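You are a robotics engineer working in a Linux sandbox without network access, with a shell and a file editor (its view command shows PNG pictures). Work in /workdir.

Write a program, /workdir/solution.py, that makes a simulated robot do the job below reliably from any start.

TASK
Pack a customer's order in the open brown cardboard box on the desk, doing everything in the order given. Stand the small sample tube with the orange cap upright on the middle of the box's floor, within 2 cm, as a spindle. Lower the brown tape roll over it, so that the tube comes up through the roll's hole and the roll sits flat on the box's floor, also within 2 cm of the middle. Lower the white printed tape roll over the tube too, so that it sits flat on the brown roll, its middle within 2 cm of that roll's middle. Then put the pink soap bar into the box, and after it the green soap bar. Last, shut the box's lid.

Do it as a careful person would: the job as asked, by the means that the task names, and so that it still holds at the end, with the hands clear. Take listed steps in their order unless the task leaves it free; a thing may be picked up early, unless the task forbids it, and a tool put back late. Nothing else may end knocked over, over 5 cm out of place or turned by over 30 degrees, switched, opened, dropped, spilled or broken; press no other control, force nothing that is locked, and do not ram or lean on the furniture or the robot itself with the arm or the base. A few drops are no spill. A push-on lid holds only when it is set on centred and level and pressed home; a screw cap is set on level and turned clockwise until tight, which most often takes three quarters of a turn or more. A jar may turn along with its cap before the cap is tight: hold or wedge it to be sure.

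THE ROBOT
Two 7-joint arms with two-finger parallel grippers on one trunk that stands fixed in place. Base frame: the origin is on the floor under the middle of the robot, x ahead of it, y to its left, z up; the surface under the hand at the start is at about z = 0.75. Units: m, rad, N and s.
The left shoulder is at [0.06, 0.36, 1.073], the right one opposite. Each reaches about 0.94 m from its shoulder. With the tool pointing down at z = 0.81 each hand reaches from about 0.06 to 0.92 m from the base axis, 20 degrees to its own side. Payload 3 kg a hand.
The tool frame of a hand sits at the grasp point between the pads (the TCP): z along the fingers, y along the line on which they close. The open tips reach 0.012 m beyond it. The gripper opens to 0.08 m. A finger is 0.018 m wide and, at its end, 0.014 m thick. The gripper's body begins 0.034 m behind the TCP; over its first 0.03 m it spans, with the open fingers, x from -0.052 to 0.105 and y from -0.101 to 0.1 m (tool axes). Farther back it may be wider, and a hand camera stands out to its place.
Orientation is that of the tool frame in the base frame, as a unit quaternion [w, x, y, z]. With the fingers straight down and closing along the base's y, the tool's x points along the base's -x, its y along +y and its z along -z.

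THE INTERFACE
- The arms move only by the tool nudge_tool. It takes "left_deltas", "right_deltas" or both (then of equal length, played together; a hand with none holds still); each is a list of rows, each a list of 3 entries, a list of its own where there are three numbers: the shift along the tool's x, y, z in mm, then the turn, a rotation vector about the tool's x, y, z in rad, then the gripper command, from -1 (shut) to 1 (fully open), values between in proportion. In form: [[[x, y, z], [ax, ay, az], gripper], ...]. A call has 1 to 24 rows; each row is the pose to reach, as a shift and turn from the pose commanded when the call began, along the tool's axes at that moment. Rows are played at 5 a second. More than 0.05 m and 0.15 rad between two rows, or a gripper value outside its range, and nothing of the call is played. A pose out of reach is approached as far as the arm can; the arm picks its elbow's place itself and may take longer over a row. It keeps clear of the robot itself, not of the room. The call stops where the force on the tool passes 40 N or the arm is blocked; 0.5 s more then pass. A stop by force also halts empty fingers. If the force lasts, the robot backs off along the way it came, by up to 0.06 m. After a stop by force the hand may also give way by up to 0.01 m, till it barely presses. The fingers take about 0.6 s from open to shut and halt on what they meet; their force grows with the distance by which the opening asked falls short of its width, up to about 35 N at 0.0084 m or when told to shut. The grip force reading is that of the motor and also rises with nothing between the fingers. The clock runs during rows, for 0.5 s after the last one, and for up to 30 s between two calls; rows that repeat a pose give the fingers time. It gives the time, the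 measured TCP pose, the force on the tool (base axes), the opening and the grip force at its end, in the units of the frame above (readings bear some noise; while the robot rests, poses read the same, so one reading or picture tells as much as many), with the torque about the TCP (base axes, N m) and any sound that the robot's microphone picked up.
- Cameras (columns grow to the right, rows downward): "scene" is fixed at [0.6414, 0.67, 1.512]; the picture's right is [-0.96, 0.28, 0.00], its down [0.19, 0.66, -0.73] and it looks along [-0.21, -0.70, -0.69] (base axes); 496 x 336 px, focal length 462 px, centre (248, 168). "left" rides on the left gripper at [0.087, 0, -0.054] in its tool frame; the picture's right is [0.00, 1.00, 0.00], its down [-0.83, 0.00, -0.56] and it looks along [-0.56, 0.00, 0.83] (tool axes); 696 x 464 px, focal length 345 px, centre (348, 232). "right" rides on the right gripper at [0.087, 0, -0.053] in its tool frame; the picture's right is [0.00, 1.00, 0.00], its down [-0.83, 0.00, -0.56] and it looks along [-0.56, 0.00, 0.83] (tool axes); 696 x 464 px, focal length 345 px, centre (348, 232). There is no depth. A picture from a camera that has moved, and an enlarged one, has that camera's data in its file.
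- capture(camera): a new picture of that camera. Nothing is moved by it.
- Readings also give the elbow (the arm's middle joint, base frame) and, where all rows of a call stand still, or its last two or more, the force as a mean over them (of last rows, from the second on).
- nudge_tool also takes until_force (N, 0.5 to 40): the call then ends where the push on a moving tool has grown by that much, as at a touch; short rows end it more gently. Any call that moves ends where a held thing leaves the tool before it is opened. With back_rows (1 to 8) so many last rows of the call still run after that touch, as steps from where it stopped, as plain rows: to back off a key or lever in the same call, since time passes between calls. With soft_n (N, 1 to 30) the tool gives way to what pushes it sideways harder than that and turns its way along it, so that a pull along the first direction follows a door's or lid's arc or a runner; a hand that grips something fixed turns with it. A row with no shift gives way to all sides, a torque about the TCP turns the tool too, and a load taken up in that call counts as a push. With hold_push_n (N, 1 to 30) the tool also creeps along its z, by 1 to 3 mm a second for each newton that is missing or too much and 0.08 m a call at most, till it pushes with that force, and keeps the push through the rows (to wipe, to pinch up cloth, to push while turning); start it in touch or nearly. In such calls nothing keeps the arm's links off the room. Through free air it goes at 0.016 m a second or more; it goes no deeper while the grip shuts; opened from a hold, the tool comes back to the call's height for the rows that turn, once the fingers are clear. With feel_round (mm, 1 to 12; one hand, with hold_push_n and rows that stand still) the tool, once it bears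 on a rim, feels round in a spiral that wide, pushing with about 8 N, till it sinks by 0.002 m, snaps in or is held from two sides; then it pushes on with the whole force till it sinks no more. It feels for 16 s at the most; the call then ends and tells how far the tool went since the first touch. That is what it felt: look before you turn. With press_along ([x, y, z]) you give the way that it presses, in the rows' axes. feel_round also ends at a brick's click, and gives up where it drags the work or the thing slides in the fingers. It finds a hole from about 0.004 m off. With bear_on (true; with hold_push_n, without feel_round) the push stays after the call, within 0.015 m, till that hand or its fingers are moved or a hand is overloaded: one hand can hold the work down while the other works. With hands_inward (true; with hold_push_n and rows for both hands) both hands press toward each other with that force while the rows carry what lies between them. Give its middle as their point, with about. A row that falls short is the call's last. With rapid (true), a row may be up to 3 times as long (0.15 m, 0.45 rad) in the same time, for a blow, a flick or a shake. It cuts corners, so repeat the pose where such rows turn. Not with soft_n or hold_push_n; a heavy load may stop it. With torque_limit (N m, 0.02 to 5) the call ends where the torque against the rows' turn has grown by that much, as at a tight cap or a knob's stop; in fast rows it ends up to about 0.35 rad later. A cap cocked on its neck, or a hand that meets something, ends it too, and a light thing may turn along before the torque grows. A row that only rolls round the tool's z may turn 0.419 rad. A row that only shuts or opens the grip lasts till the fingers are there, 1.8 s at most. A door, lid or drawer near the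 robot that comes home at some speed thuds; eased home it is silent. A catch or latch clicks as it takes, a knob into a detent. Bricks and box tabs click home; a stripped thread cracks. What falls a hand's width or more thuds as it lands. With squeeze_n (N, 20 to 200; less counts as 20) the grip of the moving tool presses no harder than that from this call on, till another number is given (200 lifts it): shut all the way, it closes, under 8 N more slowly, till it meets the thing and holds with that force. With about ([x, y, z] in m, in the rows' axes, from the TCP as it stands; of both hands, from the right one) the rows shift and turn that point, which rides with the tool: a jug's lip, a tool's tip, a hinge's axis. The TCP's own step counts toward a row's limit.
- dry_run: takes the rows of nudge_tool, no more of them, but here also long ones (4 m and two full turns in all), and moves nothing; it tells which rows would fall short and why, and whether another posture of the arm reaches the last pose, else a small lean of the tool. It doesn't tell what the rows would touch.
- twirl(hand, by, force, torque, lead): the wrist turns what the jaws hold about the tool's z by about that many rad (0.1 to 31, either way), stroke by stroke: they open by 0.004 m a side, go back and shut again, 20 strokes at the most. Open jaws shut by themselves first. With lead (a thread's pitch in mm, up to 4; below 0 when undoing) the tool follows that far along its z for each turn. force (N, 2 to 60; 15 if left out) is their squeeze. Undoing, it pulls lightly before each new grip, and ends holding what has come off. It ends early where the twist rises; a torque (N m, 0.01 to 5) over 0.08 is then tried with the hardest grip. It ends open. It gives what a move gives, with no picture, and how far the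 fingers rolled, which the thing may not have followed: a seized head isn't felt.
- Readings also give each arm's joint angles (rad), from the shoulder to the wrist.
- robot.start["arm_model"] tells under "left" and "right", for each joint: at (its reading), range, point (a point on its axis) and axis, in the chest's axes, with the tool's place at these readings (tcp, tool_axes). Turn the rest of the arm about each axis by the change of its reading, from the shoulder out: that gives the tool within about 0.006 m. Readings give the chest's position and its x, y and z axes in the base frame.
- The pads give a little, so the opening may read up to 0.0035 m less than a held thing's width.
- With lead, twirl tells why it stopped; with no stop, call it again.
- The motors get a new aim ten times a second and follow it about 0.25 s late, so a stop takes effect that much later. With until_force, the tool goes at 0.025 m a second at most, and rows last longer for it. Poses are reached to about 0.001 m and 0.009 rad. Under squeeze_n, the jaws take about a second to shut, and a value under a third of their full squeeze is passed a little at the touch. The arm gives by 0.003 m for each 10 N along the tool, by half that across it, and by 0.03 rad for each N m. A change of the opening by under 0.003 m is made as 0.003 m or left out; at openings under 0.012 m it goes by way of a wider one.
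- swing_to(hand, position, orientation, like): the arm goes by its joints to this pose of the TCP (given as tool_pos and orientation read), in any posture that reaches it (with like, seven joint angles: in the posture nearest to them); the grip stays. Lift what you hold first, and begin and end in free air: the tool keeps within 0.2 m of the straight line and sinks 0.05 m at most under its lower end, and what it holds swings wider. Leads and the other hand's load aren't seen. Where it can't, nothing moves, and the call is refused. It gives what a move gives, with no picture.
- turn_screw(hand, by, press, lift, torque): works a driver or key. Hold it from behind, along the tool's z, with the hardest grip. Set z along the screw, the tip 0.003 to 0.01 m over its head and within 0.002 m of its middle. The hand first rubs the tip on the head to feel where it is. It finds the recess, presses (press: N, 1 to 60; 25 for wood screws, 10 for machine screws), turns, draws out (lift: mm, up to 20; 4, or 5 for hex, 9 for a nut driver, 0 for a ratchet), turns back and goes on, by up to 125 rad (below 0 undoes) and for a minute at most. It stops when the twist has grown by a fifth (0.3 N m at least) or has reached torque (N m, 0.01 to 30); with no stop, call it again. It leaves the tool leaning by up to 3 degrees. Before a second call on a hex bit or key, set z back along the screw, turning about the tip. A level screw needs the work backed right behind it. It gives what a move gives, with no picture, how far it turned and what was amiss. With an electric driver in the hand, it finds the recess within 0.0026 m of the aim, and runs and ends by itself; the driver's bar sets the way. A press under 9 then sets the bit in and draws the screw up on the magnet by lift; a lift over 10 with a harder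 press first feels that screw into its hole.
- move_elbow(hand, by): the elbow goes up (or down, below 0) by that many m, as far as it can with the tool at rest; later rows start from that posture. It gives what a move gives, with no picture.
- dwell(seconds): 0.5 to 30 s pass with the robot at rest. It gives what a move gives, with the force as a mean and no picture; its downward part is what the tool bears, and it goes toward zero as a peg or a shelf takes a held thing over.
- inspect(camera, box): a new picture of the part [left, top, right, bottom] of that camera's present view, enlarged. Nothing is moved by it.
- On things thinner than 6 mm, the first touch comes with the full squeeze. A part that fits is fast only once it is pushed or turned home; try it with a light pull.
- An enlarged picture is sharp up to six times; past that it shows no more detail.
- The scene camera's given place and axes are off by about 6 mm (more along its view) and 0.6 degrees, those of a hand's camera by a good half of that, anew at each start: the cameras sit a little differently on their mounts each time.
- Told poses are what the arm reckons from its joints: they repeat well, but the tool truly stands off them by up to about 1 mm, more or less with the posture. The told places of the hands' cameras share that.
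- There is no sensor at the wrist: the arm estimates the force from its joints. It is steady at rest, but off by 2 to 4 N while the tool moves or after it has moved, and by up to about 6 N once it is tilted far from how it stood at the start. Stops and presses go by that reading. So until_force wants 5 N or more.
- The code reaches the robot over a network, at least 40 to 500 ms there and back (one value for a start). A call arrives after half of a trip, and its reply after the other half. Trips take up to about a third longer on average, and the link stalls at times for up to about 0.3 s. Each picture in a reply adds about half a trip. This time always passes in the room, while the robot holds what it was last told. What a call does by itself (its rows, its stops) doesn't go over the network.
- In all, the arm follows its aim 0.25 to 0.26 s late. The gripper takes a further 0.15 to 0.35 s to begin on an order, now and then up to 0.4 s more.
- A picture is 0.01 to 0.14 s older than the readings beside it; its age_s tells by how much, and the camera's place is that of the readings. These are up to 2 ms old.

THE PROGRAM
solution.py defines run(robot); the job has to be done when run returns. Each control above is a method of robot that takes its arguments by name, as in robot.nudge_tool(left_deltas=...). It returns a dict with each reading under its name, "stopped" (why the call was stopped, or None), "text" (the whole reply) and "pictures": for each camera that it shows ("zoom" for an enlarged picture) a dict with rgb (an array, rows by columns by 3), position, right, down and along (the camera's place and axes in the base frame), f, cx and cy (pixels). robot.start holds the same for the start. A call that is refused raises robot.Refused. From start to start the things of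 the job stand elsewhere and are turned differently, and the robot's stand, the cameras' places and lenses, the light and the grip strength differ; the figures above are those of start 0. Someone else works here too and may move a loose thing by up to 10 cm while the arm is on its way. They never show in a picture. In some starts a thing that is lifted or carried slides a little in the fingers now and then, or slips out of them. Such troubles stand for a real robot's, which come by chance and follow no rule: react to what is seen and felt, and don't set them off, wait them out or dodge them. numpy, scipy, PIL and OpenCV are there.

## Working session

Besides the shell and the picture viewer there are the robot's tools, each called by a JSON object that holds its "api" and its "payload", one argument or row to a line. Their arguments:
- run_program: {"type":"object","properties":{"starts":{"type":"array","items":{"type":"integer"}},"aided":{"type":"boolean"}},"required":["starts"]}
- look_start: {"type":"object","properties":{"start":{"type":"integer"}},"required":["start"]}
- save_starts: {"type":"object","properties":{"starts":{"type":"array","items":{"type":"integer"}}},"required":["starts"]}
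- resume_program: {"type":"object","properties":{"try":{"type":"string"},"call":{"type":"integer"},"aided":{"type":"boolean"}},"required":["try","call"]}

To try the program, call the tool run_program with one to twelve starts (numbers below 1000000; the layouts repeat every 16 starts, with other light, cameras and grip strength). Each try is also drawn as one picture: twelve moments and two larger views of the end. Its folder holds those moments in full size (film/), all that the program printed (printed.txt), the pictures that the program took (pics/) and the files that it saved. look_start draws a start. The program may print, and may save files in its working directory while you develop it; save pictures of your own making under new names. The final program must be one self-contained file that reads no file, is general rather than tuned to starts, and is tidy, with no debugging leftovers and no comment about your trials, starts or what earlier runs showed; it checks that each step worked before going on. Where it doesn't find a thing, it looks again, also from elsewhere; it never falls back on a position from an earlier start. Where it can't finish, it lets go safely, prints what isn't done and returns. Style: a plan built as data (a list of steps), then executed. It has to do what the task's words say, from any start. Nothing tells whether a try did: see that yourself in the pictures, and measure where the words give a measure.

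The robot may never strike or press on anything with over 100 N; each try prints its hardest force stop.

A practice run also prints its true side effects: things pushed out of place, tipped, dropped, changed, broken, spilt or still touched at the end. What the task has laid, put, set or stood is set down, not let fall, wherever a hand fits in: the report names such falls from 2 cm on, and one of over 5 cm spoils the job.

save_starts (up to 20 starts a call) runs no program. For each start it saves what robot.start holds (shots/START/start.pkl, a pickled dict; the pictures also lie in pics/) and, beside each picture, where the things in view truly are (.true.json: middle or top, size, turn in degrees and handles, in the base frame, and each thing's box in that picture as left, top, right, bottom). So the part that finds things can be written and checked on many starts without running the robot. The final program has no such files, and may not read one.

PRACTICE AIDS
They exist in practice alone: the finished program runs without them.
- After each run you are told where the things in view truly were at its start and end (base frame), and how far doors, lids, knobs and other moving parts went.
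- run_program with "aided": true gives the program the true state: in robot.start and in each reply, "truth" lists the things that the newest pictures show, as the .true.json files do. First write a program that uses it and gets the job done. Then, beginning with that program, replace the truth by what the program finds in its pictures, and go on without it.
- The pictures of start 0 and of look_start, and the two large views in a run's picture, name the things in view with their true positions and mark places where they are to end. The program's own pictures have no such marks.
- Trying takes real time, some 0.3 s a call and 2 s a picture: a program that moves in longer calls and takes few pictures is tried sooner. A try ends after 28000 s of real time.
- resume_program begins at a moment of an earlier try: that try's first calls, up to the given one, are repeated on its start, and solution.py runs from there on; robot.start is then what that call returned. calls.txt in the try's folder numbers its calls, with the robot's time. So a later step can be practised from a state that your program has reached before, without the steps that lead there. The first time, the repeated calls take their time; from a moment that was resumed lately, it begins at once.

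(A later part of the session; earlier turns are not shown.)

```bash
cd /workdir && cat src/c_hand.py
```

```text
# ---------------------------------------------------------------- hands

class Trouble(Exception):
    """Something did not go as planned; the step may be tried again."""


class Blocked(Trouble):
    """The arm or its load met something; the next try should take another way."""


class Slipped(Trouble):
    """The load fell; wherever it landed, it should be taken up and set down properly."""


@dataclass(frozen=True, eq=False)
class Pose:
    """A pose of the tool. At yaw 0 its camera is on the robot's side; tilt raises the camera."""
    position: np.ndarray
    yaw: float
    tilt: float = 0.0

    @property
    def axes(self):
        return turn("z", self.yaw) @ turn("y", 180.0 + self.tilt)

    def shifted(self, by):
        return replace(self, position=self.position + by)

    def raised(self, by):
        return self.shifted(by * UP)

    def carry(self, points):
        return points @ self.axes.T + self.position

    def is_near(self, other, distance, angle):
        return (apart(self.position, other.position) < distance and abs(wrap(self.yaw - other.yaw)) < angle
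                and abs(self.tilt - other.tilt) < 2.0)


CAMERA_PLACE, CAMERA_VIEW = np.array([0.087, 0.0, -0.054]), np.array([-0.56, 0.0, 0.83])
LINK_RADIUS = 0.06
WRIST_BULGE = 0.075  # by how much the forearm stands out to one side of the wrist
HAND_BODY = np.vstack([
    block((-0.02, -0.1, -0.1), (0.02, 0.1, -0.034)),
    block((-0.052, -0.018, -0.082), (-0.02, 0.018, -0.046)),
    block((0.02, -0.02, -0.1), (0.08, 0.02, -0.062)),
    block((-0.013, -0.02, -0.013), (0.013, 0.02, 0.013)) @ turn("y", -34).T + [0.0885, 0.0, -0.065],
    block((-0.06, -0.06, -0.26), (0.06, 0.06, -0.1), 0.012)])
FINGER_WIDTH = 0.018
FINGER = np.vstack([block((-FINGER_WIDTH / 2, 0.0, -0.006), (FINGER_WIDTH / 2, 0.0146, 0.012)),
                    block((-0.0105, 0.008, -0.034), (0.0105, 0.026, -0.012))])


def fingers(opening):
    finger = FINGER + [0.0, opening / 2, 0.0]
    return [finger, finger * [1, -1, 1]]


@dataclass(frozen=True)
class Jaws:
    """Openings for one way of holding a thing."""
    approach: float
    command: float
    holding: float
    release: float
    squeeze: float = 200.0


INSIDE_JAWS = Jaws(approach=0.02, command=0.06, holding=0.043, release=0.0345)
SHUT_JAWS = Jaws(approach=0.0, command=0.0, holding=0.0, release=0.0)  # for pushing and dragging


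def outside_jaws(thing, yaw):
    """Jaws for gripping a tube or a bar with the tool at this yaw."""
    width = round(float(np.ptp(thing.hull @ heading(yaw + 90))), 3)
    return Jaws(approach=min(width + 0.032, WIDE_OPEN), command=0.0, holding=width,
                release=min(width + 0.011, WIDE_OPEN), squeeze=25.0 if thing.kind is TUBE else 200.0)


@dataclass(frozen=True, eq=False)
class Way:
    """One way of moving a thing: which hand takes it how, and where it sets it down."""
    hand: object
    jaws: Jaws
    thing: Thing
    grip: Pose
    result: Thing
    goal: Pose
    drawback: float = 0.0

    @property
    def load(self):
        """The thing's hull in the tool's frame."""
        return (self.thing.hull - self.grip.position) @ self.grip.axes

    def resembles(self, other):
        alike = self.goal.is_near(other.goal, 0.04, 40.0) or self.grip.is_near(other.grip, 0.04, 40.0)
        return alike and self.hand is other.hand and self.thing.kind is other.thing.kind


class Arm:
    """A model of an arm's joints (in rad), to foresee how it will follow the tool."""

    def __init__(self, model, chest):
        self.zero, self.limits = np.array(model["at"]), np.array(model["range"])
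        self.axes = np.array(model["axis"]) / np.linalg.norm(model["axis"], axis=1, keepdims=True)
        self.points, self.tcp = np.add(model["point"], chest), np.add(model["tcp"], chest)
        self.tool_axes = np.array(model["tool_axes"]).T

    def place(self, angles):
        """For rows of joint angles: the joints' axes and points, the TCP and the tool's axes."""
        turned, moved = np.tile(np.eye(3), (len(angles), 1, 1)), 0.0
        axes, points = [], []
        for axis, point, angle in zip(self.axes, self.points, (angles - self.zero).T):
            axes.append(turned @ axis)
            points.append(turned @ point + moved)
            turned = turned @ Rotation.from_rotvec(np.outer(angle, axis)).as_matrix()
            moved = points[-1] - turned @ point
        return np.stack(axes, 1), np.stack(points, 1), turned @ self.tcp + moved, turned @ self.tool_axes

    def follow(self, angles, positions, tool_axes):
        """The least change of rows of angles that takes the tool to nearby poses.

        Also gives the miss that is left, how nimble the arm is there, and points along its links."""
        for _ in range(2):
            axes, points, tcp, present = self.place(angles)
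            error = np.c_[positions - tcp, Rotation.from_matrix(tool_axes @ present.transpose(0, 2, 1)).as_rotvec()]
            slopes = np.concatenate([np.cross(axes, tcp[:, None] - points), axes], 2)
            square = slopes.transpose(0, 2, 1) @ slopes
            angles = angles + (slopes @ np.linalg.solve(square + 1e-4 * np.eye(6), error[..., None]))[..., 0]
        shoulder, elbow, wrist = points[:, 1], points[:, 3], points[:, 5]
        links = np.vstack([np.linspace(shoulder, elbow, 5)[2:], np.linspace(elbow, wrist, 8),
                           elbow + np.multiply.outer([-0.055, 0.055], axes[:, 3]),
                           np.linspace((elbow + wrist) / 2, wrist - WRIST_BULGE * axes[:, 5], 5)])
        return angles, np.linalg.norm(error[:, :3], axis=1), np.sqrt(np.abs(np.linalg.det(square))), links


class Hand:
    """One arm with its gripper and camera."""

    def __init__(self, robot, name):
        self.robot, self.name = robot, name
        self.side = 1 if name == "left" else -1
        self.arm = Arm(robot.start["arm_model"][name], robot.start["chest position"])
        self.home = Pose(np.array([0.42, 0.46 * self.side, 1.15]), 0.0)
        self.readings = robot.start
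        self.opening = WIDE_OPEN
        self.way = None  # set while the hand has hold of a thing
        self.camera_offset = None

    @property
    def position(self):
        return np.array(self.readings[self.name + "_tool_pos"])

    @property
    def axes(self):
        return Rotation.from_quat(np.roll(self.readings[self.name + "_orientation"], -1)).as_matrix()

    @property
    def pose(self):
        axes = self.axes
        yaw = bearing(axes[:, 1]) - 90.0
        return Pose(self.position, yaw, np.degrees(np.arctan2(-axes[:, 2] @ heading(yaw), -axes[2, 2])))

    @property
    def width(self):
        return self.readings[self.name + "_grip_width"]

    @property
    def joints(self):
        return np.array(self.readings[self.name + "_joint angles"])

    @property
    def holds(self):
        return self.way is not None and abs(self.width - self.way.jaws.holding) < 0.007

    @property
    def is_parked(self):
        return apart(self.position, self.home.position) < 0.03

    def parts(self):
        """The fingers and their load, each as points in the tool's frame."""
        return fingers(self.width) + ([self.way.load] if self.way else [])

    def _marks(self, poses):
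        """Poses as rows of numbers, each yaw counted so that the wrist need not pass its stop."""
        middles = [bearing(pose.position - self.arm.points[0]) - 45.0 * self.side for pose in poses]
        return np.array([[*pose.position, wrap(pose.yaw, middle), pose.tilt] for pose, middle in zip(poses, middles)])

    def route(self, poses, step, swing=8.0):
        """Poses at most step and swing apart, from the first of poses (left out) through the others."""
        marks, route = self._marks(poses), []
        for start, end in zip(marks, marks[1:]):
            span = end - start
            count = int(np.ceil(max(np.linalg.norm(span[:3]) / step, np.linalg.norm(span[3:]) / swing, 1.0) - 1e-6))
            route += [Pose(mark[:3], *mark[3:]) for mark in np.linspace(start, end, count + 1)[1:]]
        return route

    def efforts(self, tours, things):
        """A cost for each list of poses, gone through from here; infinite if the arm cannot do it well.

        The arm moves its joints as little as it can. Where it is clumsy its elbow swings out and down."""
        obstacles, here = Obstacles(things), self.pose
        marks = np.stack([self._marks([here, *tour]) for tour in tours], 1)
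        angles = np.tile(self.joints, (len(tours), 1))
        travel, strain = np.zeros(len(tours)), np.zeros(len(tours))
        for start, end in zip(marks, marks[1:]):
            count = int(np.ceil(np.abs((end - start) / [0.04, 0.04, 0.04, 12.0, 8.0]).max() + 1e-6))
            for mark in np.linspace(start, end, count + 1)[1:]:
                axes = Rotation.from_euler("ZY", mark[:, 3:] + [0.0, 180.0], degrees=True).as_matrix()
                before, (angles, miss, nimble, links) = angles, self.arm.follow(angles, mark[:, :3], axes)
                spare = np.minimum(angles - self.arm.limits[:, 0], self.arm.limits[:, 1] - angles).min(1)
                room = obstacles.distances(links).min(0) - LINK_RADIUS
                travel += np.linalg.norm(angles - before, axis=1)
                strain = np.max([strain, miss / 0.01, (0.06 - nimble) / 0.04, (0.35 - spare) / 0.3,
                                 (0.05 - room) / 0.045, (np.abs(angles[:, 2]) - 0.6) / 0.8], axis=0)
        return np.where(strain < 1.0, 0.04 * travel + strain ** 2, np.inf)

    def raise_elbow(self):
        """Bring the elbow back up if it has drifted aside. A shoulder that has turned over is undone at home."""
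        if abs(self.joints[2]) > np.pi / 2 and self.is_parked:
            self.readings = self.robot.swing_to(
                hand=self.name, position=self.position.tolist(),
                orientation=self.readings[self.name + "_orientation"], like=self.arm.zero.tolist())
        if abs(self.joints[2]) > 0.45:
            self.readings = self.robot.move_elbow(hand=self.name, by=0.3)

    def _rows(self, route):
        position, axes = self.position, self.axes
        rows, last = [], np.zeros(3)
        for pose in route:
            rotation = Rotation.from_matrix(axes.T @ pose.axes).as_rotvec()
            if np.linalg.norm(rotation - last) > np.pi:  # go on past half a turn, not back round
                rotation *= 1.0 - 2.0 * np.pi / np.linalg.norm(rotation)
            shift, last = (pose.position - position) @ axes * 1000, rotation
            rows.append([shift.tolist(), rotation.tolist(), 2.0 * self.opening / WIDE_OPEN - 1.0])
        return {self.name + "_deltas": rows}

    def reaches(self, poses):
        """Whether the robot itself finds the way through these poses in reach."""
        route = self.route([self.pose, *poses], 1.0, 45.0)
        return "every row is in reach" in self.robot.dry_run(**self._rows(route))["text"]

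    def move(self, poses, step=0.045, feel=None):
        """Go through poses. With feel (N) a touch ends the move, and True tells of it."""
        route = self.route([self.pose, *poses], step)
        options = {"until_force": feel} if feel else {}
        for first in range(0, len(route), 20):
            self.readings = self.robot.nudge_tool(**self._rows(route[first:first + 20]), **options)
            stopped = self.readings["stopped"]
            if self.way and (not self.holds or "left the tool" in (stopped or "")):
                raise Slipped(f"the {self.way.thing.kind.name} slipped out of the fingers")
            if stopped and feel and "force" in stopped:
                return True
            if stopped:
                raise Blocked(f"the {self.name} hand was stopped: {stopped}")
        if np.linalg.norm(self.position - route[-1].position) > 0.01:
            raise Blocked(f"the {self.name} hand fell short of its pose")
        return False

    def lower(self, pose, beyond=0.0):
        """Go down gently to a pose, and on by beyond, until a touch; tells how far above the pose it ends."""
        height = self.position[2] - pose.position[2]
        near = min(0.012, height)
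        if not self.move([pose.raised(height), pose.raised(near)], 0.02, feel=7.0):
            self.move([pose.raised(-beyond)], 0.003, feel=5.0)
        return self.position[2] - pose.position[2]

    def slide(self, start, end):
        """Come down at start, bear lightly on what is there, go level to end, and rise."""
        height = self.lower(start)
        try:
            if height > 0.012:
                raise Blocked(f"the {self.name} hand met something on its way down")
            self.move([start.raised(height - 0.002), end.raised(height - 0.002)], 0.005)
        finally:
            self.move([self.pose.raised(0.06)], 0.02)

    def set_jaws(self, opening, **options):
        """Open or shut the fingers, and wait until they are there or have met something."""
        self.opening, before = opening, np.inf
        for _ in range(5):
            self.readings = self.robot.nudge_tool(**self._rows([self.pose]), **options)
            if abs(self.width - opening) < 0.0015 or abs(self.width - before) < 0.001:
                return
            before = self.width

    def look(self):
        picture = self.robot.capture(camera=self.name)["pictures"][self.name]
        if self.camera_offset is None and self.width > WIDE_OPEN - 0.001:
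            self.camera_offset = calibrate(picture, self.position, self.axes)
        hidden = [self.pose.carry(part) for part in self.parts()]
        return View(picture, self.camera_offset, hidden)


class Terrain:
    """How high the known things stand over each place of the desk, widened by a margin."""
    CELL, CORNER = 0.002, np.array([-0.1, -0.8])

    def __init__(self, things, margin, ground):
        heights = np.full((600, 800), ground, np.float32)
        solids = [solid for thing in things for solid in thing.solids()]
        for solid in sorted(solids, key=lambda solid: solid[:, 2].max()):
            outline = cv2.convexHull(self._cells(solid)[:, ::-1].astype(np.int32))
            cv2.fillConvexPoly(heights, outline, max(ground, solid[:, 2].max()))
        size = 2 * round(margin / self.CELL) + 1
        self.heights = cv2.dilate(heights, cv2.getStructuringElement(cv2.MORPH_ELLIPSE, (size, size)))

    def _cells(self, points):
        return np.clip(np.rint((points[..., :2] - self.CORNER) / self.CELL), 0, [599, 799]).astype(int)

    def clearance(self, points):
        cells = self._cells(points)
        return float((points[:, 2] - self.heights[cells[:, 0], cells[:, 1]]).min())


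class Obstacles:
    """The desk and points on the known things, to keep the arm's links away from."""

    def __init__(self, things):
        points = [np.zeros((0, 3))]
        for thing in things:
            if thing.kind is BOX:
                edges = np.vstack([along_loop(solid, solid, 30)[0] for solid in thing.solids()])
                points += [edges - down * UP for down in (0.0, 0.04, 0.08)]
            else:
                points.append(thing.hull)
        self.tree = cKDTree(np.vstack(points))

    def distances(self, points):
        return np.minimum(self.tree.query(points, distance_upper_bound=2 * LINK_RADIUS)[0], points[..., 2] - DESK)
```

```bash
cd /workdir && cat src/e_plan.py; cat dev/wrap.py; cat dev/inject.py
```

```text
# ---------------------------------------------------------------- the steps

def pack(job, kind):
    """Bring a thing to its place in the box, standing it up on the desk first if it lies."""
    for _ in range(5):
        way = job.approach(kind)
        if way.jaws is SHUT_JAWS:
            way.hand.slide(way.grip, way.goal)
            continue
        job.pick_up(way)
        if way.result.level > DESK:
            break
        job.travel(way.hand, way.goal.raised(0.04))
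        job.set_down(way.hand, way.goal, way.result)
    else:
        raise Trouble(f"the {kind.name} does not stay upright")
    hand, goal, result = way.hand, way.goal, way.result
    above = replace(goal, position=np.r_[goal.position[:2], RIM + 0.11])
    if kind in ROLLS:
        job.travel(hand, above.shifted(0.085 * heading(goal.yaw)))
        tube = job.notice(hand.look(), TUBE, job.box.xy, 0.02, FLOOR, ["upright"])
        if tube is None:
            raise Trouble("the tube is not in the middle of the box")
        # The fingers pass on either side of the tube, so the hand follows it along the box.
        shift = ((tube.xy - result.xy) @ heading(goal.yaw + 90)[:2]) * heading(goal.yaw + 90)
        goal, above = goal.shifted(shift), above.shifted(shift)
    job.travel(hand, above)
    job.check_box_unmoved(hand.look())
    job.set_down(hand, goal, result)


def tube_stands(job, kind, view):
    tube = job.notice(view, kind, job.box.xy, 0.14, FLOOR)
    return tube is not None and tube.rest == "upright" and apart(tube.xy, job.box.xy) < 0.012


def roll_sits(job, kind, view):
    below = job.box if kind is BROWN_ROLL else job.things.get(BROWN_ROLL, job.box)
    roll = job.notice(view, kind, job.box.xy, 0.09, job.level_for(kind))
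    if roll is None or apart(roll.xy, below.xy) > 0.018 or abs(refine(view, roll, True).level - roll.level) > 0.006:
        return False
    return job.notice(view, TUBE, roll.xy, HOLE_RADIUS - TUBE_RADIUS, FLOOR, ["upright"]) is not None


def soap_is_inside(job, kind, view):
    """The bar may stand, lean or lie, so it is told as a new pale patch on the card beside the rolls."""
    if kind in job.things and job.things[kind].level != FLOOR:
        return False
    places = np.array([job.box.local(x, side * y, FLOOR + 0.03) for side in (1, -1)
                       for x in np.arange(-0.06, 0.061, 0.005) for y in np.arange(0.07, 0.131, 0.005)])
    for thing in job.things.values():
        if thing.kind not in (BOX, kind):
            places = places[~view.covers(thing.hull, places, 6)]
    warmth = view.sample(view.warmth, places)
    pale = places[warmth < 0.66 * np.median(warmth)]
    if len(pale) < 25:
        return False
    bar = Thing(kind, "upright", np.median(pale[:, :2], axis=0), job.box.yaw + 90, FLOOR)
    fit = search(view, kind, bar.xy, 0.03, FLOOR, by_colour=False)
    job.things[kind] = fit if fit and fit.score > kind.least_score else bar
    return True


# The shut fingers sweep round the hinge: angle, distance from the hinge, distance behind the lid.
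LID_SWEEP = ((110, 0.172, 0.013), (100, 0.17, 0.013), (90, 0.168, 0.013), (80, 0.165, 0.013), (60, 0.16, 0.013),
             (40, 0.155, 0.013), (25, 0.155, 0.016), (12, 0.155, 0.016), (0, 0.155, 0.016))


def lid_sweep(box, opened, along):
    return [Pose(lid_point(box, angle, radius, along, behind), box.yaw + 180)
            for angle, radius, behind in ((opened, 0.18, 0.027), *LID_SWEEP)]


def reach_for_lid(job):
    """Bring a hand over the open lid's free edge, clear of the other arm; gives it and its place along the edge."""
    places, options = [], []
    for hand, other in zip(job.hands, job.hands[::-1]):
        for along in (0.0, 0.045, -0.045):
            sweep = lid_sweep(job.box, LID_OPEN, along)
            crowded = max(0.0, 0.25 - apart(sweep[0].position, other.arm.points[0]))
            drawback = 2.0 * abs(along) + 10.0 * crowded + 0.5 * job.lid_tries.count((hand, along))
            places.append((hand, along))
            options.append((hand, [sweep[0].raised(0.06), *sweep], drawback))
    best = job.easiest(options)
    if best is None:
        raise Trouble("no hand can get behind the lid")
    job.lid_tries.append(places[best])
    hand, poses, _ = options[best]
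    hand.opening = 0.0
    job.travel(hand, poses[0])
    return places[best]


def lid_angle(box, view):
    """How far the lid is open, if its free edge shows."""
    angles = np.arange(108, 135)
    edges = np.array([[lid_point(box, angle, LID_LENGTH, along) for along in np.linspace(-0.05, 0.05, 20)]
                      for angle in angles])
    scores = view.support(edges, heading(box.yaw + 90), 4.0)
    return angles[scores.argmax()] if scores.max() > 0.4 else None


def shut_lid(job, kind):
    """Reach down behind the lid, push it over, and press it home."""
    hand, along = reach_for_lid(job)
    opened = lid_angle(job.box, hand.look())
    if opened is None or abs(opened - LID_OPEN) > 4:
        job.look_into_box(is_open=False)
        hand, along = reach_for_lid(job)
        opened = lid_angle(job.box, hand.look())
    sweep = lid_sweep(job.box, opened or LID_OPEN, along)
    if hand.lower(sweep[0]) > 0.005:
        hand.move([sweep[0].raised(0.06)])
        raise Trouble("the fingers did not get behind the lid")
    hand.move(sweep[1:-1], 0.012)
    hand.move([sweep[-1].raised(-0.006)], 0.002, feel=10.0)
    gap = hand.position[2] - sweep[-1].position[2]
    hand.move([hand.pose.raised(0.1)], 0.03)
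    if gap > 0.005:
        raise Trouble("the lid does not come down on the rim")


def lid_is_shut(job, kind, view):
    def support(angle):
        corners = np.array([lid_point(job.box, angle, radius, side * BOX_HALF[1], CARD)
                            for radius, side in ((0, 1), (LID_LENGTH, 1), (LID_LENGTH, -1), (0, -1))])
        return view.support(*along_loop(corners, corners, 120), 4.0)

    roll = search(view, WHITE_ROLL, job.box.xy, 0.03, job.level_for(WHITE_ROLL))
    return max(range(0, 131, 3), key=support) <= 6 and (roll is None or roll.score < WHITE_ROLL.least_score)


@dataclass(frozen=True)
class Step:
    text: str
    kind: Kind
    act: object  # (job, kind)
    holds: object  # (job, kind, view of the box from above) -> whether the step is done


PLAN = [
    Step("stand the tube on the middle of the box's floor", TUBE, pack, tube_stands),
    Step("lower the brown tape roll over the tube", BROWN_ROLL, pack, roll_sits),
    Step("lower the white tape roll onto the brown one", WHITE_ROLL, pack, roll_sits),
    Step("put the pink soap bar into the box", PINK_SOAP, pack, soap_is_inside),
    Step("put the green soap bar into the box", GREEN_SOAP, pack, soap_is_inside),
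    Step("shut the lid", BOX, shut_lid, lid_is_shut),
]
ATTEMPTS = 8


def confirm(job, step):
    """Whether a step is done, by one look into the box or else by a second one from aside."""
    for aside in (0.0, 0.02):
        if step.holds(job, step.kind, job.look_into_box(aside, step.kind is not BOX)):
            return True
    return False


def attempt(job, step):
    """Have one go at a step; tells whether it is done."""
    try:
        step.act(job, step.kind)
    except (Trouble, job.robot.Refused) as trouble:
        print(f"Trouble with '{step.text}': {trouble}.")
        if isinstance(trouble, Blocked) and job.chosen:
            job.blocked.append(job.chosen)
        job.recover()
        if isinstance(trouble, (Blocked, Slipped)) and step.kind is not BOX:
            job.put_box_back()
        if isinstance(trouble, Slipped):
            return False
    return confirm(job, step)


def execute(job, plan):
    """Carry out the steps in their order; tells how many of them are done."""
    done, attempts = 0, [0] * len(plan)
    while done < len(plan) and attempts[done] < ATTEMPTS:
        step = plan[done]
        attempts[done] += 1
        try:
            if attempt(job, step):
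                print(f"Done: {step.text}.")
                done += 1
            elif done and plan[done - 1].kind is TUBE and not confirm(job, plan[done - 1]):
                done -= 1
        except (Trouble, job.robot.Refused) as trouble:
            print(f"Trouble after '{step.text}': {trouble}.")
    return done


def run(robot):
    job, done = Job(robot), 0
    try:
        job.survey()
        done = execute(job, PLAN)
        job.recover()
        for hand in job.hands:
            job.travel(hand, hand.home)
    except (Trouble, robot.Refused) as trouble:
        print(f"Stopping: {trouble}.")
    for step in PLAN[done:]:
        print(f"Not done: {step.text}.")


# ================================================================ development logging
import pickle as _pk, time as _time
_LOG = {"n": 0, "truth": None, "t": 0.0}
_NAMES = {"tube": "emulsion sample tube", "brown tape roll": "brown tape roll", "white tape roll": "printed tape roll", "box": "toner box"}
def _truth(kind, xy):
    T = [t for t in _LOG["truth"] or [] if "centre" in t and (t["name"] == _NAMES.get(kind.name) or ("soap" in kind.name and "soap" in t["name"]))]
    return min(T, key=lambda t: apart(t["centre"], xy), default=None)
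class _Spy:
    def __init__(self, robot): self._r = robot; self.start = robot.start; self.Refused = robot.Refused
    def __getattr__(self, name):
        def call(**kw):
            o = getattr(self._r, name)(**kw)
            _LOG["t"] = o.get("t", _LOG["t"])
            if name == "capture": _LOG["truth"] = o.get("truth"); _LOG["pic"] = o["pictures"][kw["camera"]]
            if name == "dry_run" and "every row is in reach" not in o["text"]: print("    dry:", o["text"][:300].replace("\n", " "))
            if "left_elbow" in o: _LOG.setdefault("arm", []).append({k: o[k] for k in o if k == "t" or k.endswith(("elbow", "joint angles", "tool_pos", "orientation"))})
            if name in ("swing_to", "move_elbow"): print(f"    [{o['t']:.0f}] {name}", o[kw["hand"] + "_joint angles"], o[kw["hand"] + "_elbow"], o["stopped"])
            if name == "nudge_tool":
                h = "left" if "left_deltas" in kw else "right"
                heard = [l for l in o["text"].split("\n") if "heard" in l]
                if o["stopped"] or heard or len(kw[h + "_deltas"]) == 1:
                    print(f"    [{o['t']:.0f}] {h[0]} {np.round(o[h+'_tool_pos'], 4)} w={o[h+'_grip_width']} F={o[h+'_force']} {(o['stopped'] or '')[:45]} {heard or ''}")
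            return o
        return call
_look = Hand.look
def _look2(self):
    had = self.camera_offset is not None
    v = _look(self); _LOG["n"] += 1; v.n = _LOG["n"]
    if not had: print("    calibrated", self.name, None if self.camera_offset is None else np.round(self.camera_offset*1000, 1))
    _pk.dump({"pic": v.told, "offset": self.camera_offset, "hidden": [self.pose.carry(p) for p in self.parts()], "truth": _LOG["truth"], "pose": (self.name, self.position, self.pose.yaw, self.pose.tilt, self.width)}, open(f"v{v.n:03d}.pkl", "wb"))
    return v
Hand.look = _look2
_search = search
def search(view, kind, middle, reach, level=DESK, rests=None, by_colour=True):
    f = _search(view, kind, middle, reach, level, rests, by_colour)
    if f is None: return f
    t = _truth(kind, f.xy); e = ""
    if f.score < 0.36 and kind is not BOX and reach in (0.42, 0.11) and t and apart(t["centre"], f.xy) < 0.01: return f
    if f.score < 0.33 and reach in (0.42, 0.11) and kind is not BOX: return f
    if t: e = f"err {np.round((f.xy - t['centre'][:2])*1000, 1)} z {t['foot_top_z']} tilt {t['tilt']}"
    print(f"    v{view.n} {kind.name[:5]} {f.rest[:3]} r={reach:.3f} s={f.score:.2f} {np.round(f.xy, 3)} yaw {f.yaw:.0f} {e}")
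    return f
_choose = Job.choose
def _choose2(self, kind):
    t0 = _time.process_time(); w = _choose(self, kind); thing = w.thing
    print(f"  [{_LOG['t']:.0f}] way {thing.kind.name[:5]} {w.hand.name} grip {np.round(w.grip.position, 3)} {wrap(w.grip.yaw):.0f}/{w.grip.tilt:.0f} -> {np.round(w.goal.position, 3)} {wrap(w.goal.yaw):.0f}/{w.goal.tilt:.0f} cpu {_time.process_time()-t0:.1f}")
    return w
Job.choose = _choose2
_run = run
def run(robot):
    import io, contextlib
    buf = io.StringIO()
    try:
        with contextlib.redirect_stdout(buf): _run(_Spy(robot))
    finally:
        open("log.txt", "w").write(buf.getvalue()); _pk.dump(_LOG.get("arm"), open("arm.pkl", "wb"))
        print("\n".join(l for l in buf.getvalue().split("\n") if l and l[0] != " " and not l.startswith("Done")))
        print(f"END done={buf.getvalue().count('Done:')} t={_LOG['t']:.0f} cpu={_time.process_time():.0f}")

# ================================================================ development: drop things on purpose
_rng = None; _left = list(_DROP)
_getattr = _Spy.__getattr__
_init = Job.__init__
def _init2(self, robot): _init(self, robot); _LOG["job"] = self
Job.__init__ = _init2
def _getattr2(self, name):
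    call = _getattr(self, name)
    def call2(**kw):
        global _rng
        if _rng is None: _rng = np.random.default_rng(int(self.start["pictures"]["scene"]["rgb"].sum()))
        if name == "nudge_tool" and "until_force" not in kw:
            h = "left" if "left_deltas" in kw else "right"; hand = [x for x in _LOG["job"].hands if x.name == h][0]; rows = kw[h + "_deltas"]
            if hand.way and hand.way.thing.kind.name in _left and len(rows) > 5 and (hand.way.result.level > DESK or _rng.random() < 0.4):
                _left.remove(hand.way.thing.kind.name)
                i = min(len(rows) - 1, int(_rng.uniform(*_SHARE) * len(rows))); g = 2 * hand.way.jaws.approach / WIDE_OPEN - 1
                rows = rows + [rows[-1]] * 3
                kw[h + "_deltas"] = (rows[:i] + [[r[0], r[1], g] for r in rows[i:i + 4]])[:24]
                print(f"Dropping the {hand.way.thing.kind.name} at row {i} of {len(rows) - 3}")
        return call(**kw)
    return call2
_Spy.__getattr__ = _getattr2
PLAN = PLAN[:_STEPS]
```

```bash
cd /workdir && cat src/b_view.py
```

```text
# ---------------------------------------------------------------- pictures

class View:
    """A picture with its camera, its edges, and the parts that the hand hides."""

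    def __init__(self, picture, offset=None, hidden=()):
        self.told = picture
        self.focal = picture["f"]
        self.centre = np.array([picture["cx"], picture["cy"]]) - 0.5
        self.mount(np.zeros(6) if offset is None else offset)
        logs = np.log(picture["rgb"].astype(np.float32) + 10.0)
        red, green, blue = logs[..., 0], logs[..., 1], logs[..., 2]
        self.size = np.array(red.shape[::-1])
        # Desk, paper and card all lie on a line from grey to brown. Warmth runs along that
        # line; tint runs across it, from green to pink.
        self.warmth = cv2.GaussianBlur(red - blue, (0, 0), 2.0)
        self.tint = cv2.GaussianBlur(red - green - 0.75 * (green - blue), (0, 0), 2.5)
        self.light = cv2.GaussianBlur(logs.max(2), (0, 0), 2.0)
        self.light -= np.percentile(self.light, 65)
        self.clear = np.ones(red.shape, np.uint8)
        for points in hidden:
            pixels = self.project(points[self.depth(points) > 0.02]).astype(np.int32)
            cv2.fillConvexPoly(self.clear, cv2.convexHull(pixels), 0)
        self.clear = cv2.erode(self.clear, np.ones((25, 25), np.uint8))
        self._find_edges([cv2.GaussianBlur(logs.mean(2), (0, 0), 0.9), 1.5 * self.warmth, 3.0 * self.tint])

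    def mount(self, offset):
        """Correct the told camera by a shift and a turn along its own axes."""
        axes = np.array([self.told[key] for key in ("right", "down", "along")], float)
        self.position = np.asarray(self.told["position"]) + offset[:3] @ axes
        self.axes = Rotation.from_rotvec(offset[3:]).as_matrix().T @ axes

    def _find_edges(self, layers):
        slopes = [(cv2.Scharr(layer, cv2.CV_32F, 1, 0) / 32, cv2.Scharr(layer, cv2.CV_32F, 0, 1) / 32)
                  for layer in layers]
        cos2 = sum(gx * gx - gy * gy for gx, gy in slopes)
        sin2 = sum(2 * gx * gy for gx, gy in slopes)
        cos2, sin2 = cv2.GaussianBlur(cos2, (0, 0), 0.7), cv2.GaussianBlur(sin2, (0, 0), 0.7)
        strength = np.sqrt(np.hypot(cos2, sin2))
        angle = 0.5 * np.arctan2(sin2, cos2)
        nx, ny = np.cos(angle), np.sin(angle)
        rows, columns = np.indices(strength.shape, dtype=np.float32)
        before, after = (cv2.remap(strength, columns + s * nx, rows + s * ny, cv2.INTER_LINEAR,
                                   borderMode=cv2.BORDER_REPLICATE) for s in (-1, 1))
        least = max(0.004, 2.0 * float(np.percentile(strength, 35)))
        ridge = (strength > before) & (strength >= after) & (strength > least) & (self.clear > 0)
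        before, peak, after = before[ridge], strength[ridge], after[ridge]
        shift = 0.5 * (before - after) / (before - 2 * peak + after)
        self.normals = np.c_[nx[ridge], ny[ridge]]
        self.edges = np.c_[columns[ridge], rows[ridge]] + shift[:, None] * self.normals
        self.weights = np.r_[np.clip(peak / (2.0 * least), 0, 1), 0.0]
        self._trees = {}

    def depth(self, points):
        return (points - self.position) @ self.axes[2]

    def project(self, points):
        local = (points - self.position) @ self.axes.T
        return local[..., :2] / np.maximum(local[..., 2:], 1e-3) * self.focal + self.centre

    def _lookup(self, layer, pixels):
        index = np.clip(np.rint(pixels), 0, self.size - 1).astype(int)
        return layer[index[..., 1], index[..., 0]]

    def sample(self, layer, points):
        return self._lookup(layer, self.project(points))

    def shows(self, points):
        pixels = self.project(points)
        inside = ((pixels > 3) & (pixels < self.size - 4)).all(-1)
        return inside & (self._lookup(self.clear, pixels) > 0)

    def covers(self, hull, points, margin):
        """Which of the points lie behind a convex thing, or within margin pixels of its outline."""
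        outline = cv2.convexHull(self.project(hull).astype(np.float32))
        return np.array([cv2.pointPolygonTest(outline, pixel, True) > -margin
                         for pixel in self.project(points).tolist()], bool)

    def match(self, points, tangents, slack):
        """For each point of an outline: how well an edge bears it out (0 to 1), and which edge.

        slack is the miss, in pixels, that still counts; the edge's direction counts too."""
        slack = 1.3 ** np.rint(np.log(slack) / np.log(1.3))

        def keys(pixels, normals):
            nx, ny = normals[..., 0], normals[..., 1]
            return np.concatenate([pixels / slack, 1.6 * np.stack([nx * nx - ny * ny, 2 * nx * ny], -1)], -1)

        if slack not in self._trees:
            self._trees[slack] = cKDTree(keys(self.edges, self.normals), balanced_tree=False)
        pixels = self.project(points)
        way = self.project(points + 1e-3 * tangents) - pixels
        way /= np.linalg.norm(way, axis=-1, keepdims=True) + 1e-9
        miss, index = self._trees[slack].query(keys(pixels, way[..., ::-1] * [1, -1]), distance_upper_bound=2.5)
        return np.exp(-0.5 * miss ** 2) * self.weights[index] * self.shows(points), index

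    def support(self, points, tangents, slack):
        """The share of an outline that edges bear out; an outline mostly unseen scores low."""
        seen = np.maximum(self.shows(points).sum(-1), 0.5 * points.shape[-2])
        return self.match(points, tangents, slack)[0].sum(-1) / seen

    def misses(self, points, index):
        return ((self.project(points) - self.edges[index]) * self.normals[index]).sum(-1)


# ---------------------------------------------------------------- things

def around(view, layer, places, radius, count=8):
    return view.sample(layer, places[:, None] + circle(radius, 0.0, count))


def any_colour(view, places):
    return np.ones(len(places), bool)


def is_cap(view, places):
    """Whether places are warm, not dark, and unlike their surroundings; glare may pale the orange."""
    contrast = 0.0
    for layer, weight in ((view.warmth, 1.0), (view.light, 1.0), (view.tint, 3.0)):
        nearby = around(view, layer, places, 0.024, 12)
        contrast += weight * np.abs(nearby - view.sample(layer, places)[:, None])
    warm = around(view, view.warmth, places, 0.005, 4).min(1) > 0.3
    return warm & (np.median(contrast, axis=1) > 0.12) & (view.sample(view.light, places) > -0.6)


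def is_brown_ring(view, places):
    return np.median(around(view, view.warmth, places, 0.048, 12), axis=1) > 0.34


def is_pastel(view, places, least_tint):
    """How well places pass for soap: bright, and pinker (or greener, below 0) than their surroundings."""
    tint = around(view, view.tint, places, 0.008).mean(1) - np.median(around(view, view.tint, places, 0.06, 16), 1)
    light = around(view, view.light, places, 0.008).min(1)
    return (tint / least_tint > 1) * (light > -0.6) * np.minimum(1.0, 1.1 + light)


@dataclass(frozen=True, eq=False)
class Kind:
    """What a thing looks like, in its own frame."""
    name: str
    hull: np.ndarray  # points whose convex hull is the thing
    loops: tuple  # sharp edges that show from above
    rests: dict  # how it may rest: name -> (turn, yaws to try)
    colour: object  # (view, points on its top) -> how well the colour fits there, 0 to 1
    slack: float = 0.004  # coarseness of the search
    least_score: float = 0.42


def tube_kind():
    top, foot = CAP_LENGTH / 2, CAP_LENGTH / 2 - TUBE_LENGTH
    hull = np.vstack([circle(TUBE_RADIUS, top), circle(TUBE_RADIUS, -top),
                      circle(TUBE_RADIUS - 0.0013, foot + 0.004), circle(TUBE_RADIUS - 0.0045, foot)])
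    rests = {"upright": (np.eye(3), [0]), "lying": (turn("y", 90), range(0, 360, 6))}
    return Kind("tube", hull, (circle(TUBE_RADIUS - 0.0003, top),), rests, is_cap)


def roll_kind(name, colour):
    top = ROLL_HEIGHT / 2
    hull = np.vstack([circle(ROLL_RADIUS, top), circle(ROLL_RADIUS, -top)])
    loops = tuple(circle(radius, top, 48) for radius in (ROLL_RADIUS - 0.0003, CORE_RADIUS, HOLE_RADIUS))
    return Kind(name, hull, loops, {"upright": (np.eye(3), [0])}, colour)


def soap_kind(name, colour):
    yaws = range(0, 180, 9)
    rests = {"lying": (np.eye(3), yaws), "on edge": (turn("x", 90), yaws), "upright": (turn("y", -90), yaws)}
    return Kind(name, rounded_bar(SOAP_HALF), (), rests, colour)


TUBE = tube_kind()
BROWN_ROLL = roll_kind("brown tape roll", is_brown_ring)
WHITE_ROLL = roll_kind("white tape roll", lambda view, places: ~is_brown_ring(view, places))
PINK_SOAP = soap_kind("pink soap bar", lambda view, places: is_pastel(view, places, 0.015))
GREEN_SOAP = soap_kind("green soap bar", lambda view, places: is_pastel(view, places, -0.035))
BOX = Kind("box", np.vstack([rectangle(BOX_HALF, 0.0), rectangle(BOX_HALF, BOX_HEIGHT)]),
           (rectangle(BOX_HALF, BOX_HEIGHT), rectangle(BOX_HALF - CARD, BOX_HEIGHT), rectangle(BOX_HALF - CARD, CARD)),
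           {"upright": (np.eye(3), range(-30, 31, 3))},
           any_colour, slack=0.007, least_score=0.36)
ROLLS, SOAPS = (BROWN_ROLL, WHITE_ROLL), (PINK_SOAP, GREEN_SOAP)
GOODS = (TUBE, *ROLLS, *SOAPS)


@dataclass(frozen=True, eq=False)
class Thing:
    """A thing at rest on a level surface."""
    kind: Kind
    rest: str
    xy: np.ndarray
    yaw: float
    level: float = DESK
    score: float = 0.0

    @property
    def axes(self):
        return turn("z", self.yaw) @ self.kind.rests[self.rest][0]

    @property
    def position(self):
        return np.r_[self.xy, self.level - (self.kind.hull @ self.kind.rests[self.rest][0][2]).min()]

    @property
    def hull(self):
        return self.kind.hull @ self.axes.T + self.position

    @property
    def top(self):
        return self.hull[:, 2].max()

    @property
    def middle(self):
        return self.hull[:, :2].mean(0)

    def turned(self, by):
        """The same thing, turned about its middle."""
        other = replace(self, yaw=self.yaw + by)
        return replace(other, xy=self.xy + self.middle - other.middle)

    def solids(self):
        """Convex pieces that make up the thing; the box has four walls and an open lid."""
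        if self.kind is not BOX:
            return [self.hull]
        outer, inner = (loop @ self.axes.T + self.position for loop in BOX.loops[:2])
        walls = [np.array([outer[i - 1], outer[i], inner[i - 1], inner[i]]) for i in range(4)]
        radii = np.linspace(0.0, LID_LENGTH + TAB_LENGTH, 25)
        return walls + [np.array([lid_point(self, LID_OPEN, radius, side * BOX_HALF[1]) for radius in pair
                                  for side in (1, -1)]) for pair in zip(radii, radii[1:])]

    def local(self, x, y, z):
        """The point at height z that lies x along the thing's heading and y to the left of it."""
        return np.r_[self.xy, z] + x * heading(self.yaw) + y * heading(self.yaw + 90)

    def outline(self, view, count):
        """Points and tangents of the edges that the thing shows to a camera."""
        axes, position = self.axes, self.position
        lines = []
        if axes[2, 2] > 0.9:
            for loop in self.kind.loops:
                loop = loop @ axes.T + position
                lines.append(along_loop(loop, loop, count))
        if self.kind is not BOX:
            hull = self.kind.hull @ axes.T + position
            pixels = view.project(hull).astype(np.float32)
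            ring = cv2.convexHull(pixels, returnPoints=False)[:, 0]
            lines.append(along_loop(hull[ring], pixels[ring], count))
        return tuple(np.vstack(part) for part in zip(*lines))


def lid_point(box, angle, radius, along, behind=0.0):
    """A point of the lid when it is open by angle, or one behind its outer face."""
    out, _, up = turn("y", -angle) @ [radius, 0.0, behind]
    return box.local(out - BOX_HALF[0], along, RIM + up)


def pixel_size(view, thing):
    return max(view.depth(np.r_[thing.xy, thing.top]), 0.05) / view.focal


def refine(view, thing, rises=False, play=0.8):
    """Slide and turn a thing until its outline lies on the picture's edges, and score it.

    With rises, its height is fitted too. play scales how far off it may be at first."""
    fine = max(1.2, 0.0007 / pixel_size(view, thing))
    turns = len(thing.kind.rests[thing.rest][1]) > 1
    for slack in np.geomspace(max(play * thing.kind.slack / pixel_size(view, thing), fine), fine, 9):
        points, tangents = thing.outline(view, 72)
        weights, index = view.match(points, tangents, slack)
        used = weights > 0.05
        if used.sum() < 12:
            return replace(thing, score=0.0)
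        points, index, root = points[used], index[used], np.sqrt(weights[used])
        misses = view.misses(points, index)
        ways = (heading(0), heading(90), UP * rises, np.cross(UP, points - thing.position) * 10.0 * turns)
        slopes = np.stack([view.misses(points + 1e-4 * way, index) - misses for way in ways], 1)
        slopes *= root[:, None] / 1e-4
        step = np.linalg.solve(slopes.T @ slopes + 1e5 * np.eye(4), -slopes.T @ (misses * root))
        thing = replace(thing, xy=thing.xy + step[:2], level=thing.level + step[2],
                        yaw=thing.yaw + np.degrees(10.0 * step[3]))
    points, tangents = thing.outline(view, 72)
    score = view.support(points, tangents, fine)
    if turns and thing.kind is not BOX:  # plain shapes must be borne out all round
        parts = np.where(view.shows(points), view.match(points, tangents, fine)[0], 0.25)
        score = np.sort(sum(np.roll(parts, shift) for shift in range(12)) / 12)[:48].mean()
    return replace(thing, score=float(score))


def likeness(view, thing):
    """How well the colours fit a thing in its place; a lying tube also shows its pale label."""
    top = np.r_[thing.xy, thing.top]
    if thing.kind is TUBE and thing.rest == "lying":
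        cap, label = view.sample(view.warmth, np.array([top, top - 0.03 * heading(thing.yaw)]))
        if label > 0.7 * cap:
            return 0.0
    return thing.kind.colour(view, top[None])[0]


def search(view, kind, middle, reach, level=DESK, rests=None, by_colour=True):
    """The best fit of a kind of thing within reach of a point, or None."""
    step = 1.3 * kind.slack
    ticks = np.arange(-round(reach / step), round(reach / step) + 1) * step
    cells = np.stack(np.meshgrid(ticks, ticks), -1).reshape(-1, 2)
    cells = cells[np.linalg.norm(cells, axis=1) <= reach] + np.asarray(middle)[:2]
    cells = cells[((cells > DESK_AREA[0]) & (cells < DESK_AREA[1])).all(1)]
    fits = []
    for rest in rests or kind.rests:
        top = Thing(kind, rest, np.zeros(2), 0.0, level).top
        places = np.c_[cells, np.full(len(cells), top)]
        places = places[view.shows(places) | (kind is BOX)]
        if by_colour and len(places):
            places = places[kind.colour(view, places) > 0]
        places = places[:, :2]
        tiles, member = np.unique(np.floor(places / (8 * step)), axis=0, return_inverse=True)
        guesses = []
        for tile in range(len(tiles)):
            group = places[member.ravel() == tile]
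            shifts = np.c_[group - group.mean(0), np.zeros(len(group))]
            for yaw in kind.rests[rest][1]:
                thing = Thing(kind, rest, group.mean(0), yaw, level)
                points, tangents = thing.outline(view, 24)
                scores = view.support(points + shifts[:, None], tangents, kind.slack / pixel_size(view, thing))
                guesses += [replace(thing, xy=group[i], score=scores[i]) for i in np.argsort(-scores)[:2]]
        fits += [refine(view, guess) for guess in sorted(guesses, key=lambda guess: -guess.score)[:10]]
    if kind is BOX and fits:  # the rim's inner and outer edges are easily taken for each other
        best = max(fits, key=lambda fit: fit.score)
        fits += [refine(view, replace(best, xy=best.xy + CARD * heading(yaw)[:2]), play=0.2)
                 for yaw in range(0, 360, 90)]
    if by_colour:
        fits = [replace(fit, score=fit.score * likeness(view, fit)) for fit in fits]
    return max(fits, key=lambda fit: fit.score, default=None)


# Straight edges of one finger in the tool frame, in mm; y counts from the pad's face.
FINGER_EDGES = np.array([
    [(7.3, 12.9, 10.5), (6.5, 1.0, 10.8)], [(8.9, 9.3, 8.0), (9.0, 9.4, -5.8)],
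    [(8.7, 14.4, 7.9), (8.7, 14.6, -5.8)], [(7.8, 8.0, -6.3), (-8.9, 8.3, -6.0)],
    [(-9.0, 8.4, -5.7), (-8.8, 0.4, -5.6)], [(-9.1, 0.4, -5.7), (-9.1, 0.3, 0.7)],
    [(9.0, 15.7, -6.2), (10.4, 22.3, -18.3)]]) / 1000


def calibrate(picture, tcp, axes):
    """How a hand's camera truly sits, from where it shows the open fingers; None if it doesn't."""
    view = View(picture)
    starts, chords = FINGER_EDGES[:, 0] + [0, WIDE_OPEN / 2, 0], FINGER_EDGES[:, 1] - FINGER_EDGES[:, 0]
    points = np.vstack([starts + share * chords for share in np.linspace(0.1, 0.9, 12)])
    tangents = np.tile(chords / np.linalg.norm(chords, axis=1, keepdims=True), (12, 1))
    points, tangents = (np.r_[part, part * [1, -1, 1]] @ axes.T for part in (points, tangents))
    points += tcp
    ticks = np.arange(-9, 10) * 0.001
    shifts = np.stack(np.meshgrid(ticks, ticks, ticks), -1).reshape(-1, 3)
    shifts = shifts[np.linalg.norm(shifts, axis=1) < 0.0095] * [1, 1, 1.7]
    scores = view.support(points[::3] - (shifts @ view.axes)[:, None], tangents[::3], 3.0)
    offset = np.r_[shifts[scores.argmax()], 0.0, 0.0, 0.0]
    spread = np.r_[0.002, 0.002, [0.0045] * 4]

    def misses(values, used, index):
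        view.mount(values)
        return np.r_[4.0 * values / spread, view.misses(points[used], index[used])]

    for slack in (3.0, 2.0, 1.5, 1.2):
        view.mount(offset)
        weights, index = view.match(points, tangents, slack)
        offset = least_squares(misses, offset, x_scale=spread, loss="soft_l1", args=(weights > 0.2, index)).x
    return offset if view.support(points, tangents, 1.2) > 0.6 else None
```

```bash
cd /workdir && ls runs/020_start101 runs/020_start101/pics | head -80; cat runs/020_start101/printed.txt; cat dev/pv.py; cat dev/ev.py | head -60
```

```text
runs/020_start101:
calls.txt
film
film.png
pics
printed.txt
solution.py

runs/020_start101/pics:
000_left.json
000_left.png
000_right.json
000_right.png
000_scene.json
000_scene.png
005_right.json
005_right.png
009_right.json
009_right.png
014_left.json
014_left.png
018_left.json
018_left.png
028_left.json
028_left.png
039_left.json
039_left.png
044_left.json
044_left.png
048_left.json
048_left.png
058_left.json
058_left.png
068_left.json
068_left.png
072_left.json
072_left.png
082_left.json
082_left.png
084_left.json
084_left.png
095_left.json
095_left.png
099_left.json
099_left.png
109_left.json
109_left.png
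112_left.json
112_left.png
122_left.json
122_left.png
126_left.json
126_left.png
143_left.json
143_left.png
154_left.json
154_left.png
165_left.json
165_left.png
170_left.json
170_left.png
188_left.json
188_left.png
198_left.json
198_left.png
207_left.json
207_left.png
211_left.json
211_left.png
222_left.json
222_left.png
Trouble with 'stand the tube on the middle of the box's floor': the box has been moved.
Done: stand the tube on the middle of the box's floor.
Done: lower the brown tape roll over the tube.
Done: lower the white tape roll onto the brown one.
Done: put the pink soap bar into the box.
Done: put the green soap bar into the box.
Done: shut the lid.
# pv.py run out cols scale n...
import sys,pickle,cv2,numpy as np,glob
d=glob.glob(f'/workdir/runs/{sys.argv[1]}')[0]; cols=int(sys.argv[2]); sc=float(sys.argv[3]); ims=[]
for n in sys.argv[4:]:
    p=pickle.load(open(f'{d}/v{int(n):03d}.pkl','rb')); im=np.ascontiguousarray(p['pic']['rgb'][...,::-1]); im=cv2.resize(im,None,fx=sc,fy=sc,interpolation=cv2.INTER_AREA if sc<1 else cv2.INTER_CUBIC)
    cv2.putText(im,'v'+n,(5,20),0,0.7,(0,0,255),2); ims.append(im)
while len(ims)%cols: ims.append(ims[0]*0)
cv2.imwrite('/tmp/z.png',np.vstack([np.hstack(ims[i:i+cols]) for i in range(0,len(ims),cols)]))
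import pickle, glob, sys, time, os
exec(''.join(open(f).read() for f in sorted(glob.glob('/workdir/src/*.py'))))
np.set_printoptions(precision=1, suppress=True, linewidth=200)
def q2R(q): return Rotation.from_quat([q[1], q[2], q[3], q[0]]).as_matrix()
def fmask(s, h):
    p, R, w = np.array(s[h+'_tool_pos']), q2R(s[h+'_orientation']), s[h+'_grip_width']/2
    out = []
    for side in (1, -1):
        out.append(np.array([[x, side*(w+y), z] for x in (-0.0105, 0.0105) for y, z in ((0, 0.012), (0.015, 0.012), (0.026, -0.02), (0.026, -0.034), (0, -0.034))]) @ R.T + p)
    return out
def load(f, offs=None):
    d = pickle.load(open(f, 'rb')); s = d['state']; p = d['pic']
    h = min(('left','right'), key=lambda h: np.linalg.norm(np.array(s[h+'_tool_pos'])-p['position']))
    return View(p, offs[h] if offs else np.zeros(6), fmask(s, h)), s, h
def truth(s, kind):
    T = [t for t in s['truth'] if 'centre' in t]
    n = {'tube':'emulsion sample tube','brown tape roll':'brown tape roll','white tape roll':'printed tape roll','box':'toner box'}.get(kind.name)
    if n: r = [t for t in T if t['name']==n]
    else:
        r = [t for t in T if 'soap' in t['name']]; r = [r[0 if kind is PINK_SOAP else 1]] if len(r)==2 else [t for t in r if (t['centre'][1]>0.03)==(kind is PINK_SOAP)]
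    return r[0] if r else None
def draw(view, things, name):
    im = cv2.resize(view.told['rgb'][..., ::-1], None, fx=2, fy=2)
    for e in view.edges[::2]: im[int(e[1]*2+1)%im.shape[0], int(e[0]*2+1)%im.shape[1]] = (255, 100, 0)
    for t in things:
        if t is None: continue
        P, T = t.outline(view, 72); w, _ = view.match(P, T, 1.3)
        for q, a in zip(view.project(P), w): cv2.circle(im, (int(q[0]*2+1), int(q[1]*2+1)), 2, (0, 255, 0) if a > 0.4 else (0, 0, 255), -1)
    cv2.imwrite(name, im)
def desc(f, s, kind):
    t = truth(s, kind)
    if f is None: return 'None'
    if t is None: return f'{f.rest} s={f.score:.2f} (no truth)'
    dy = (f.yaw-(t['yaw']-(90 if kind is BOX else 0))+90) % 180-90
    return f"{f.rest[:3]} s={f.score:.2f} {(f.xy-t['centre'][:2])*1000}" + (f' {dy:.1f}' if kind in (BOX, PINK_SOAP, GREEN_SOAP) else '')
```

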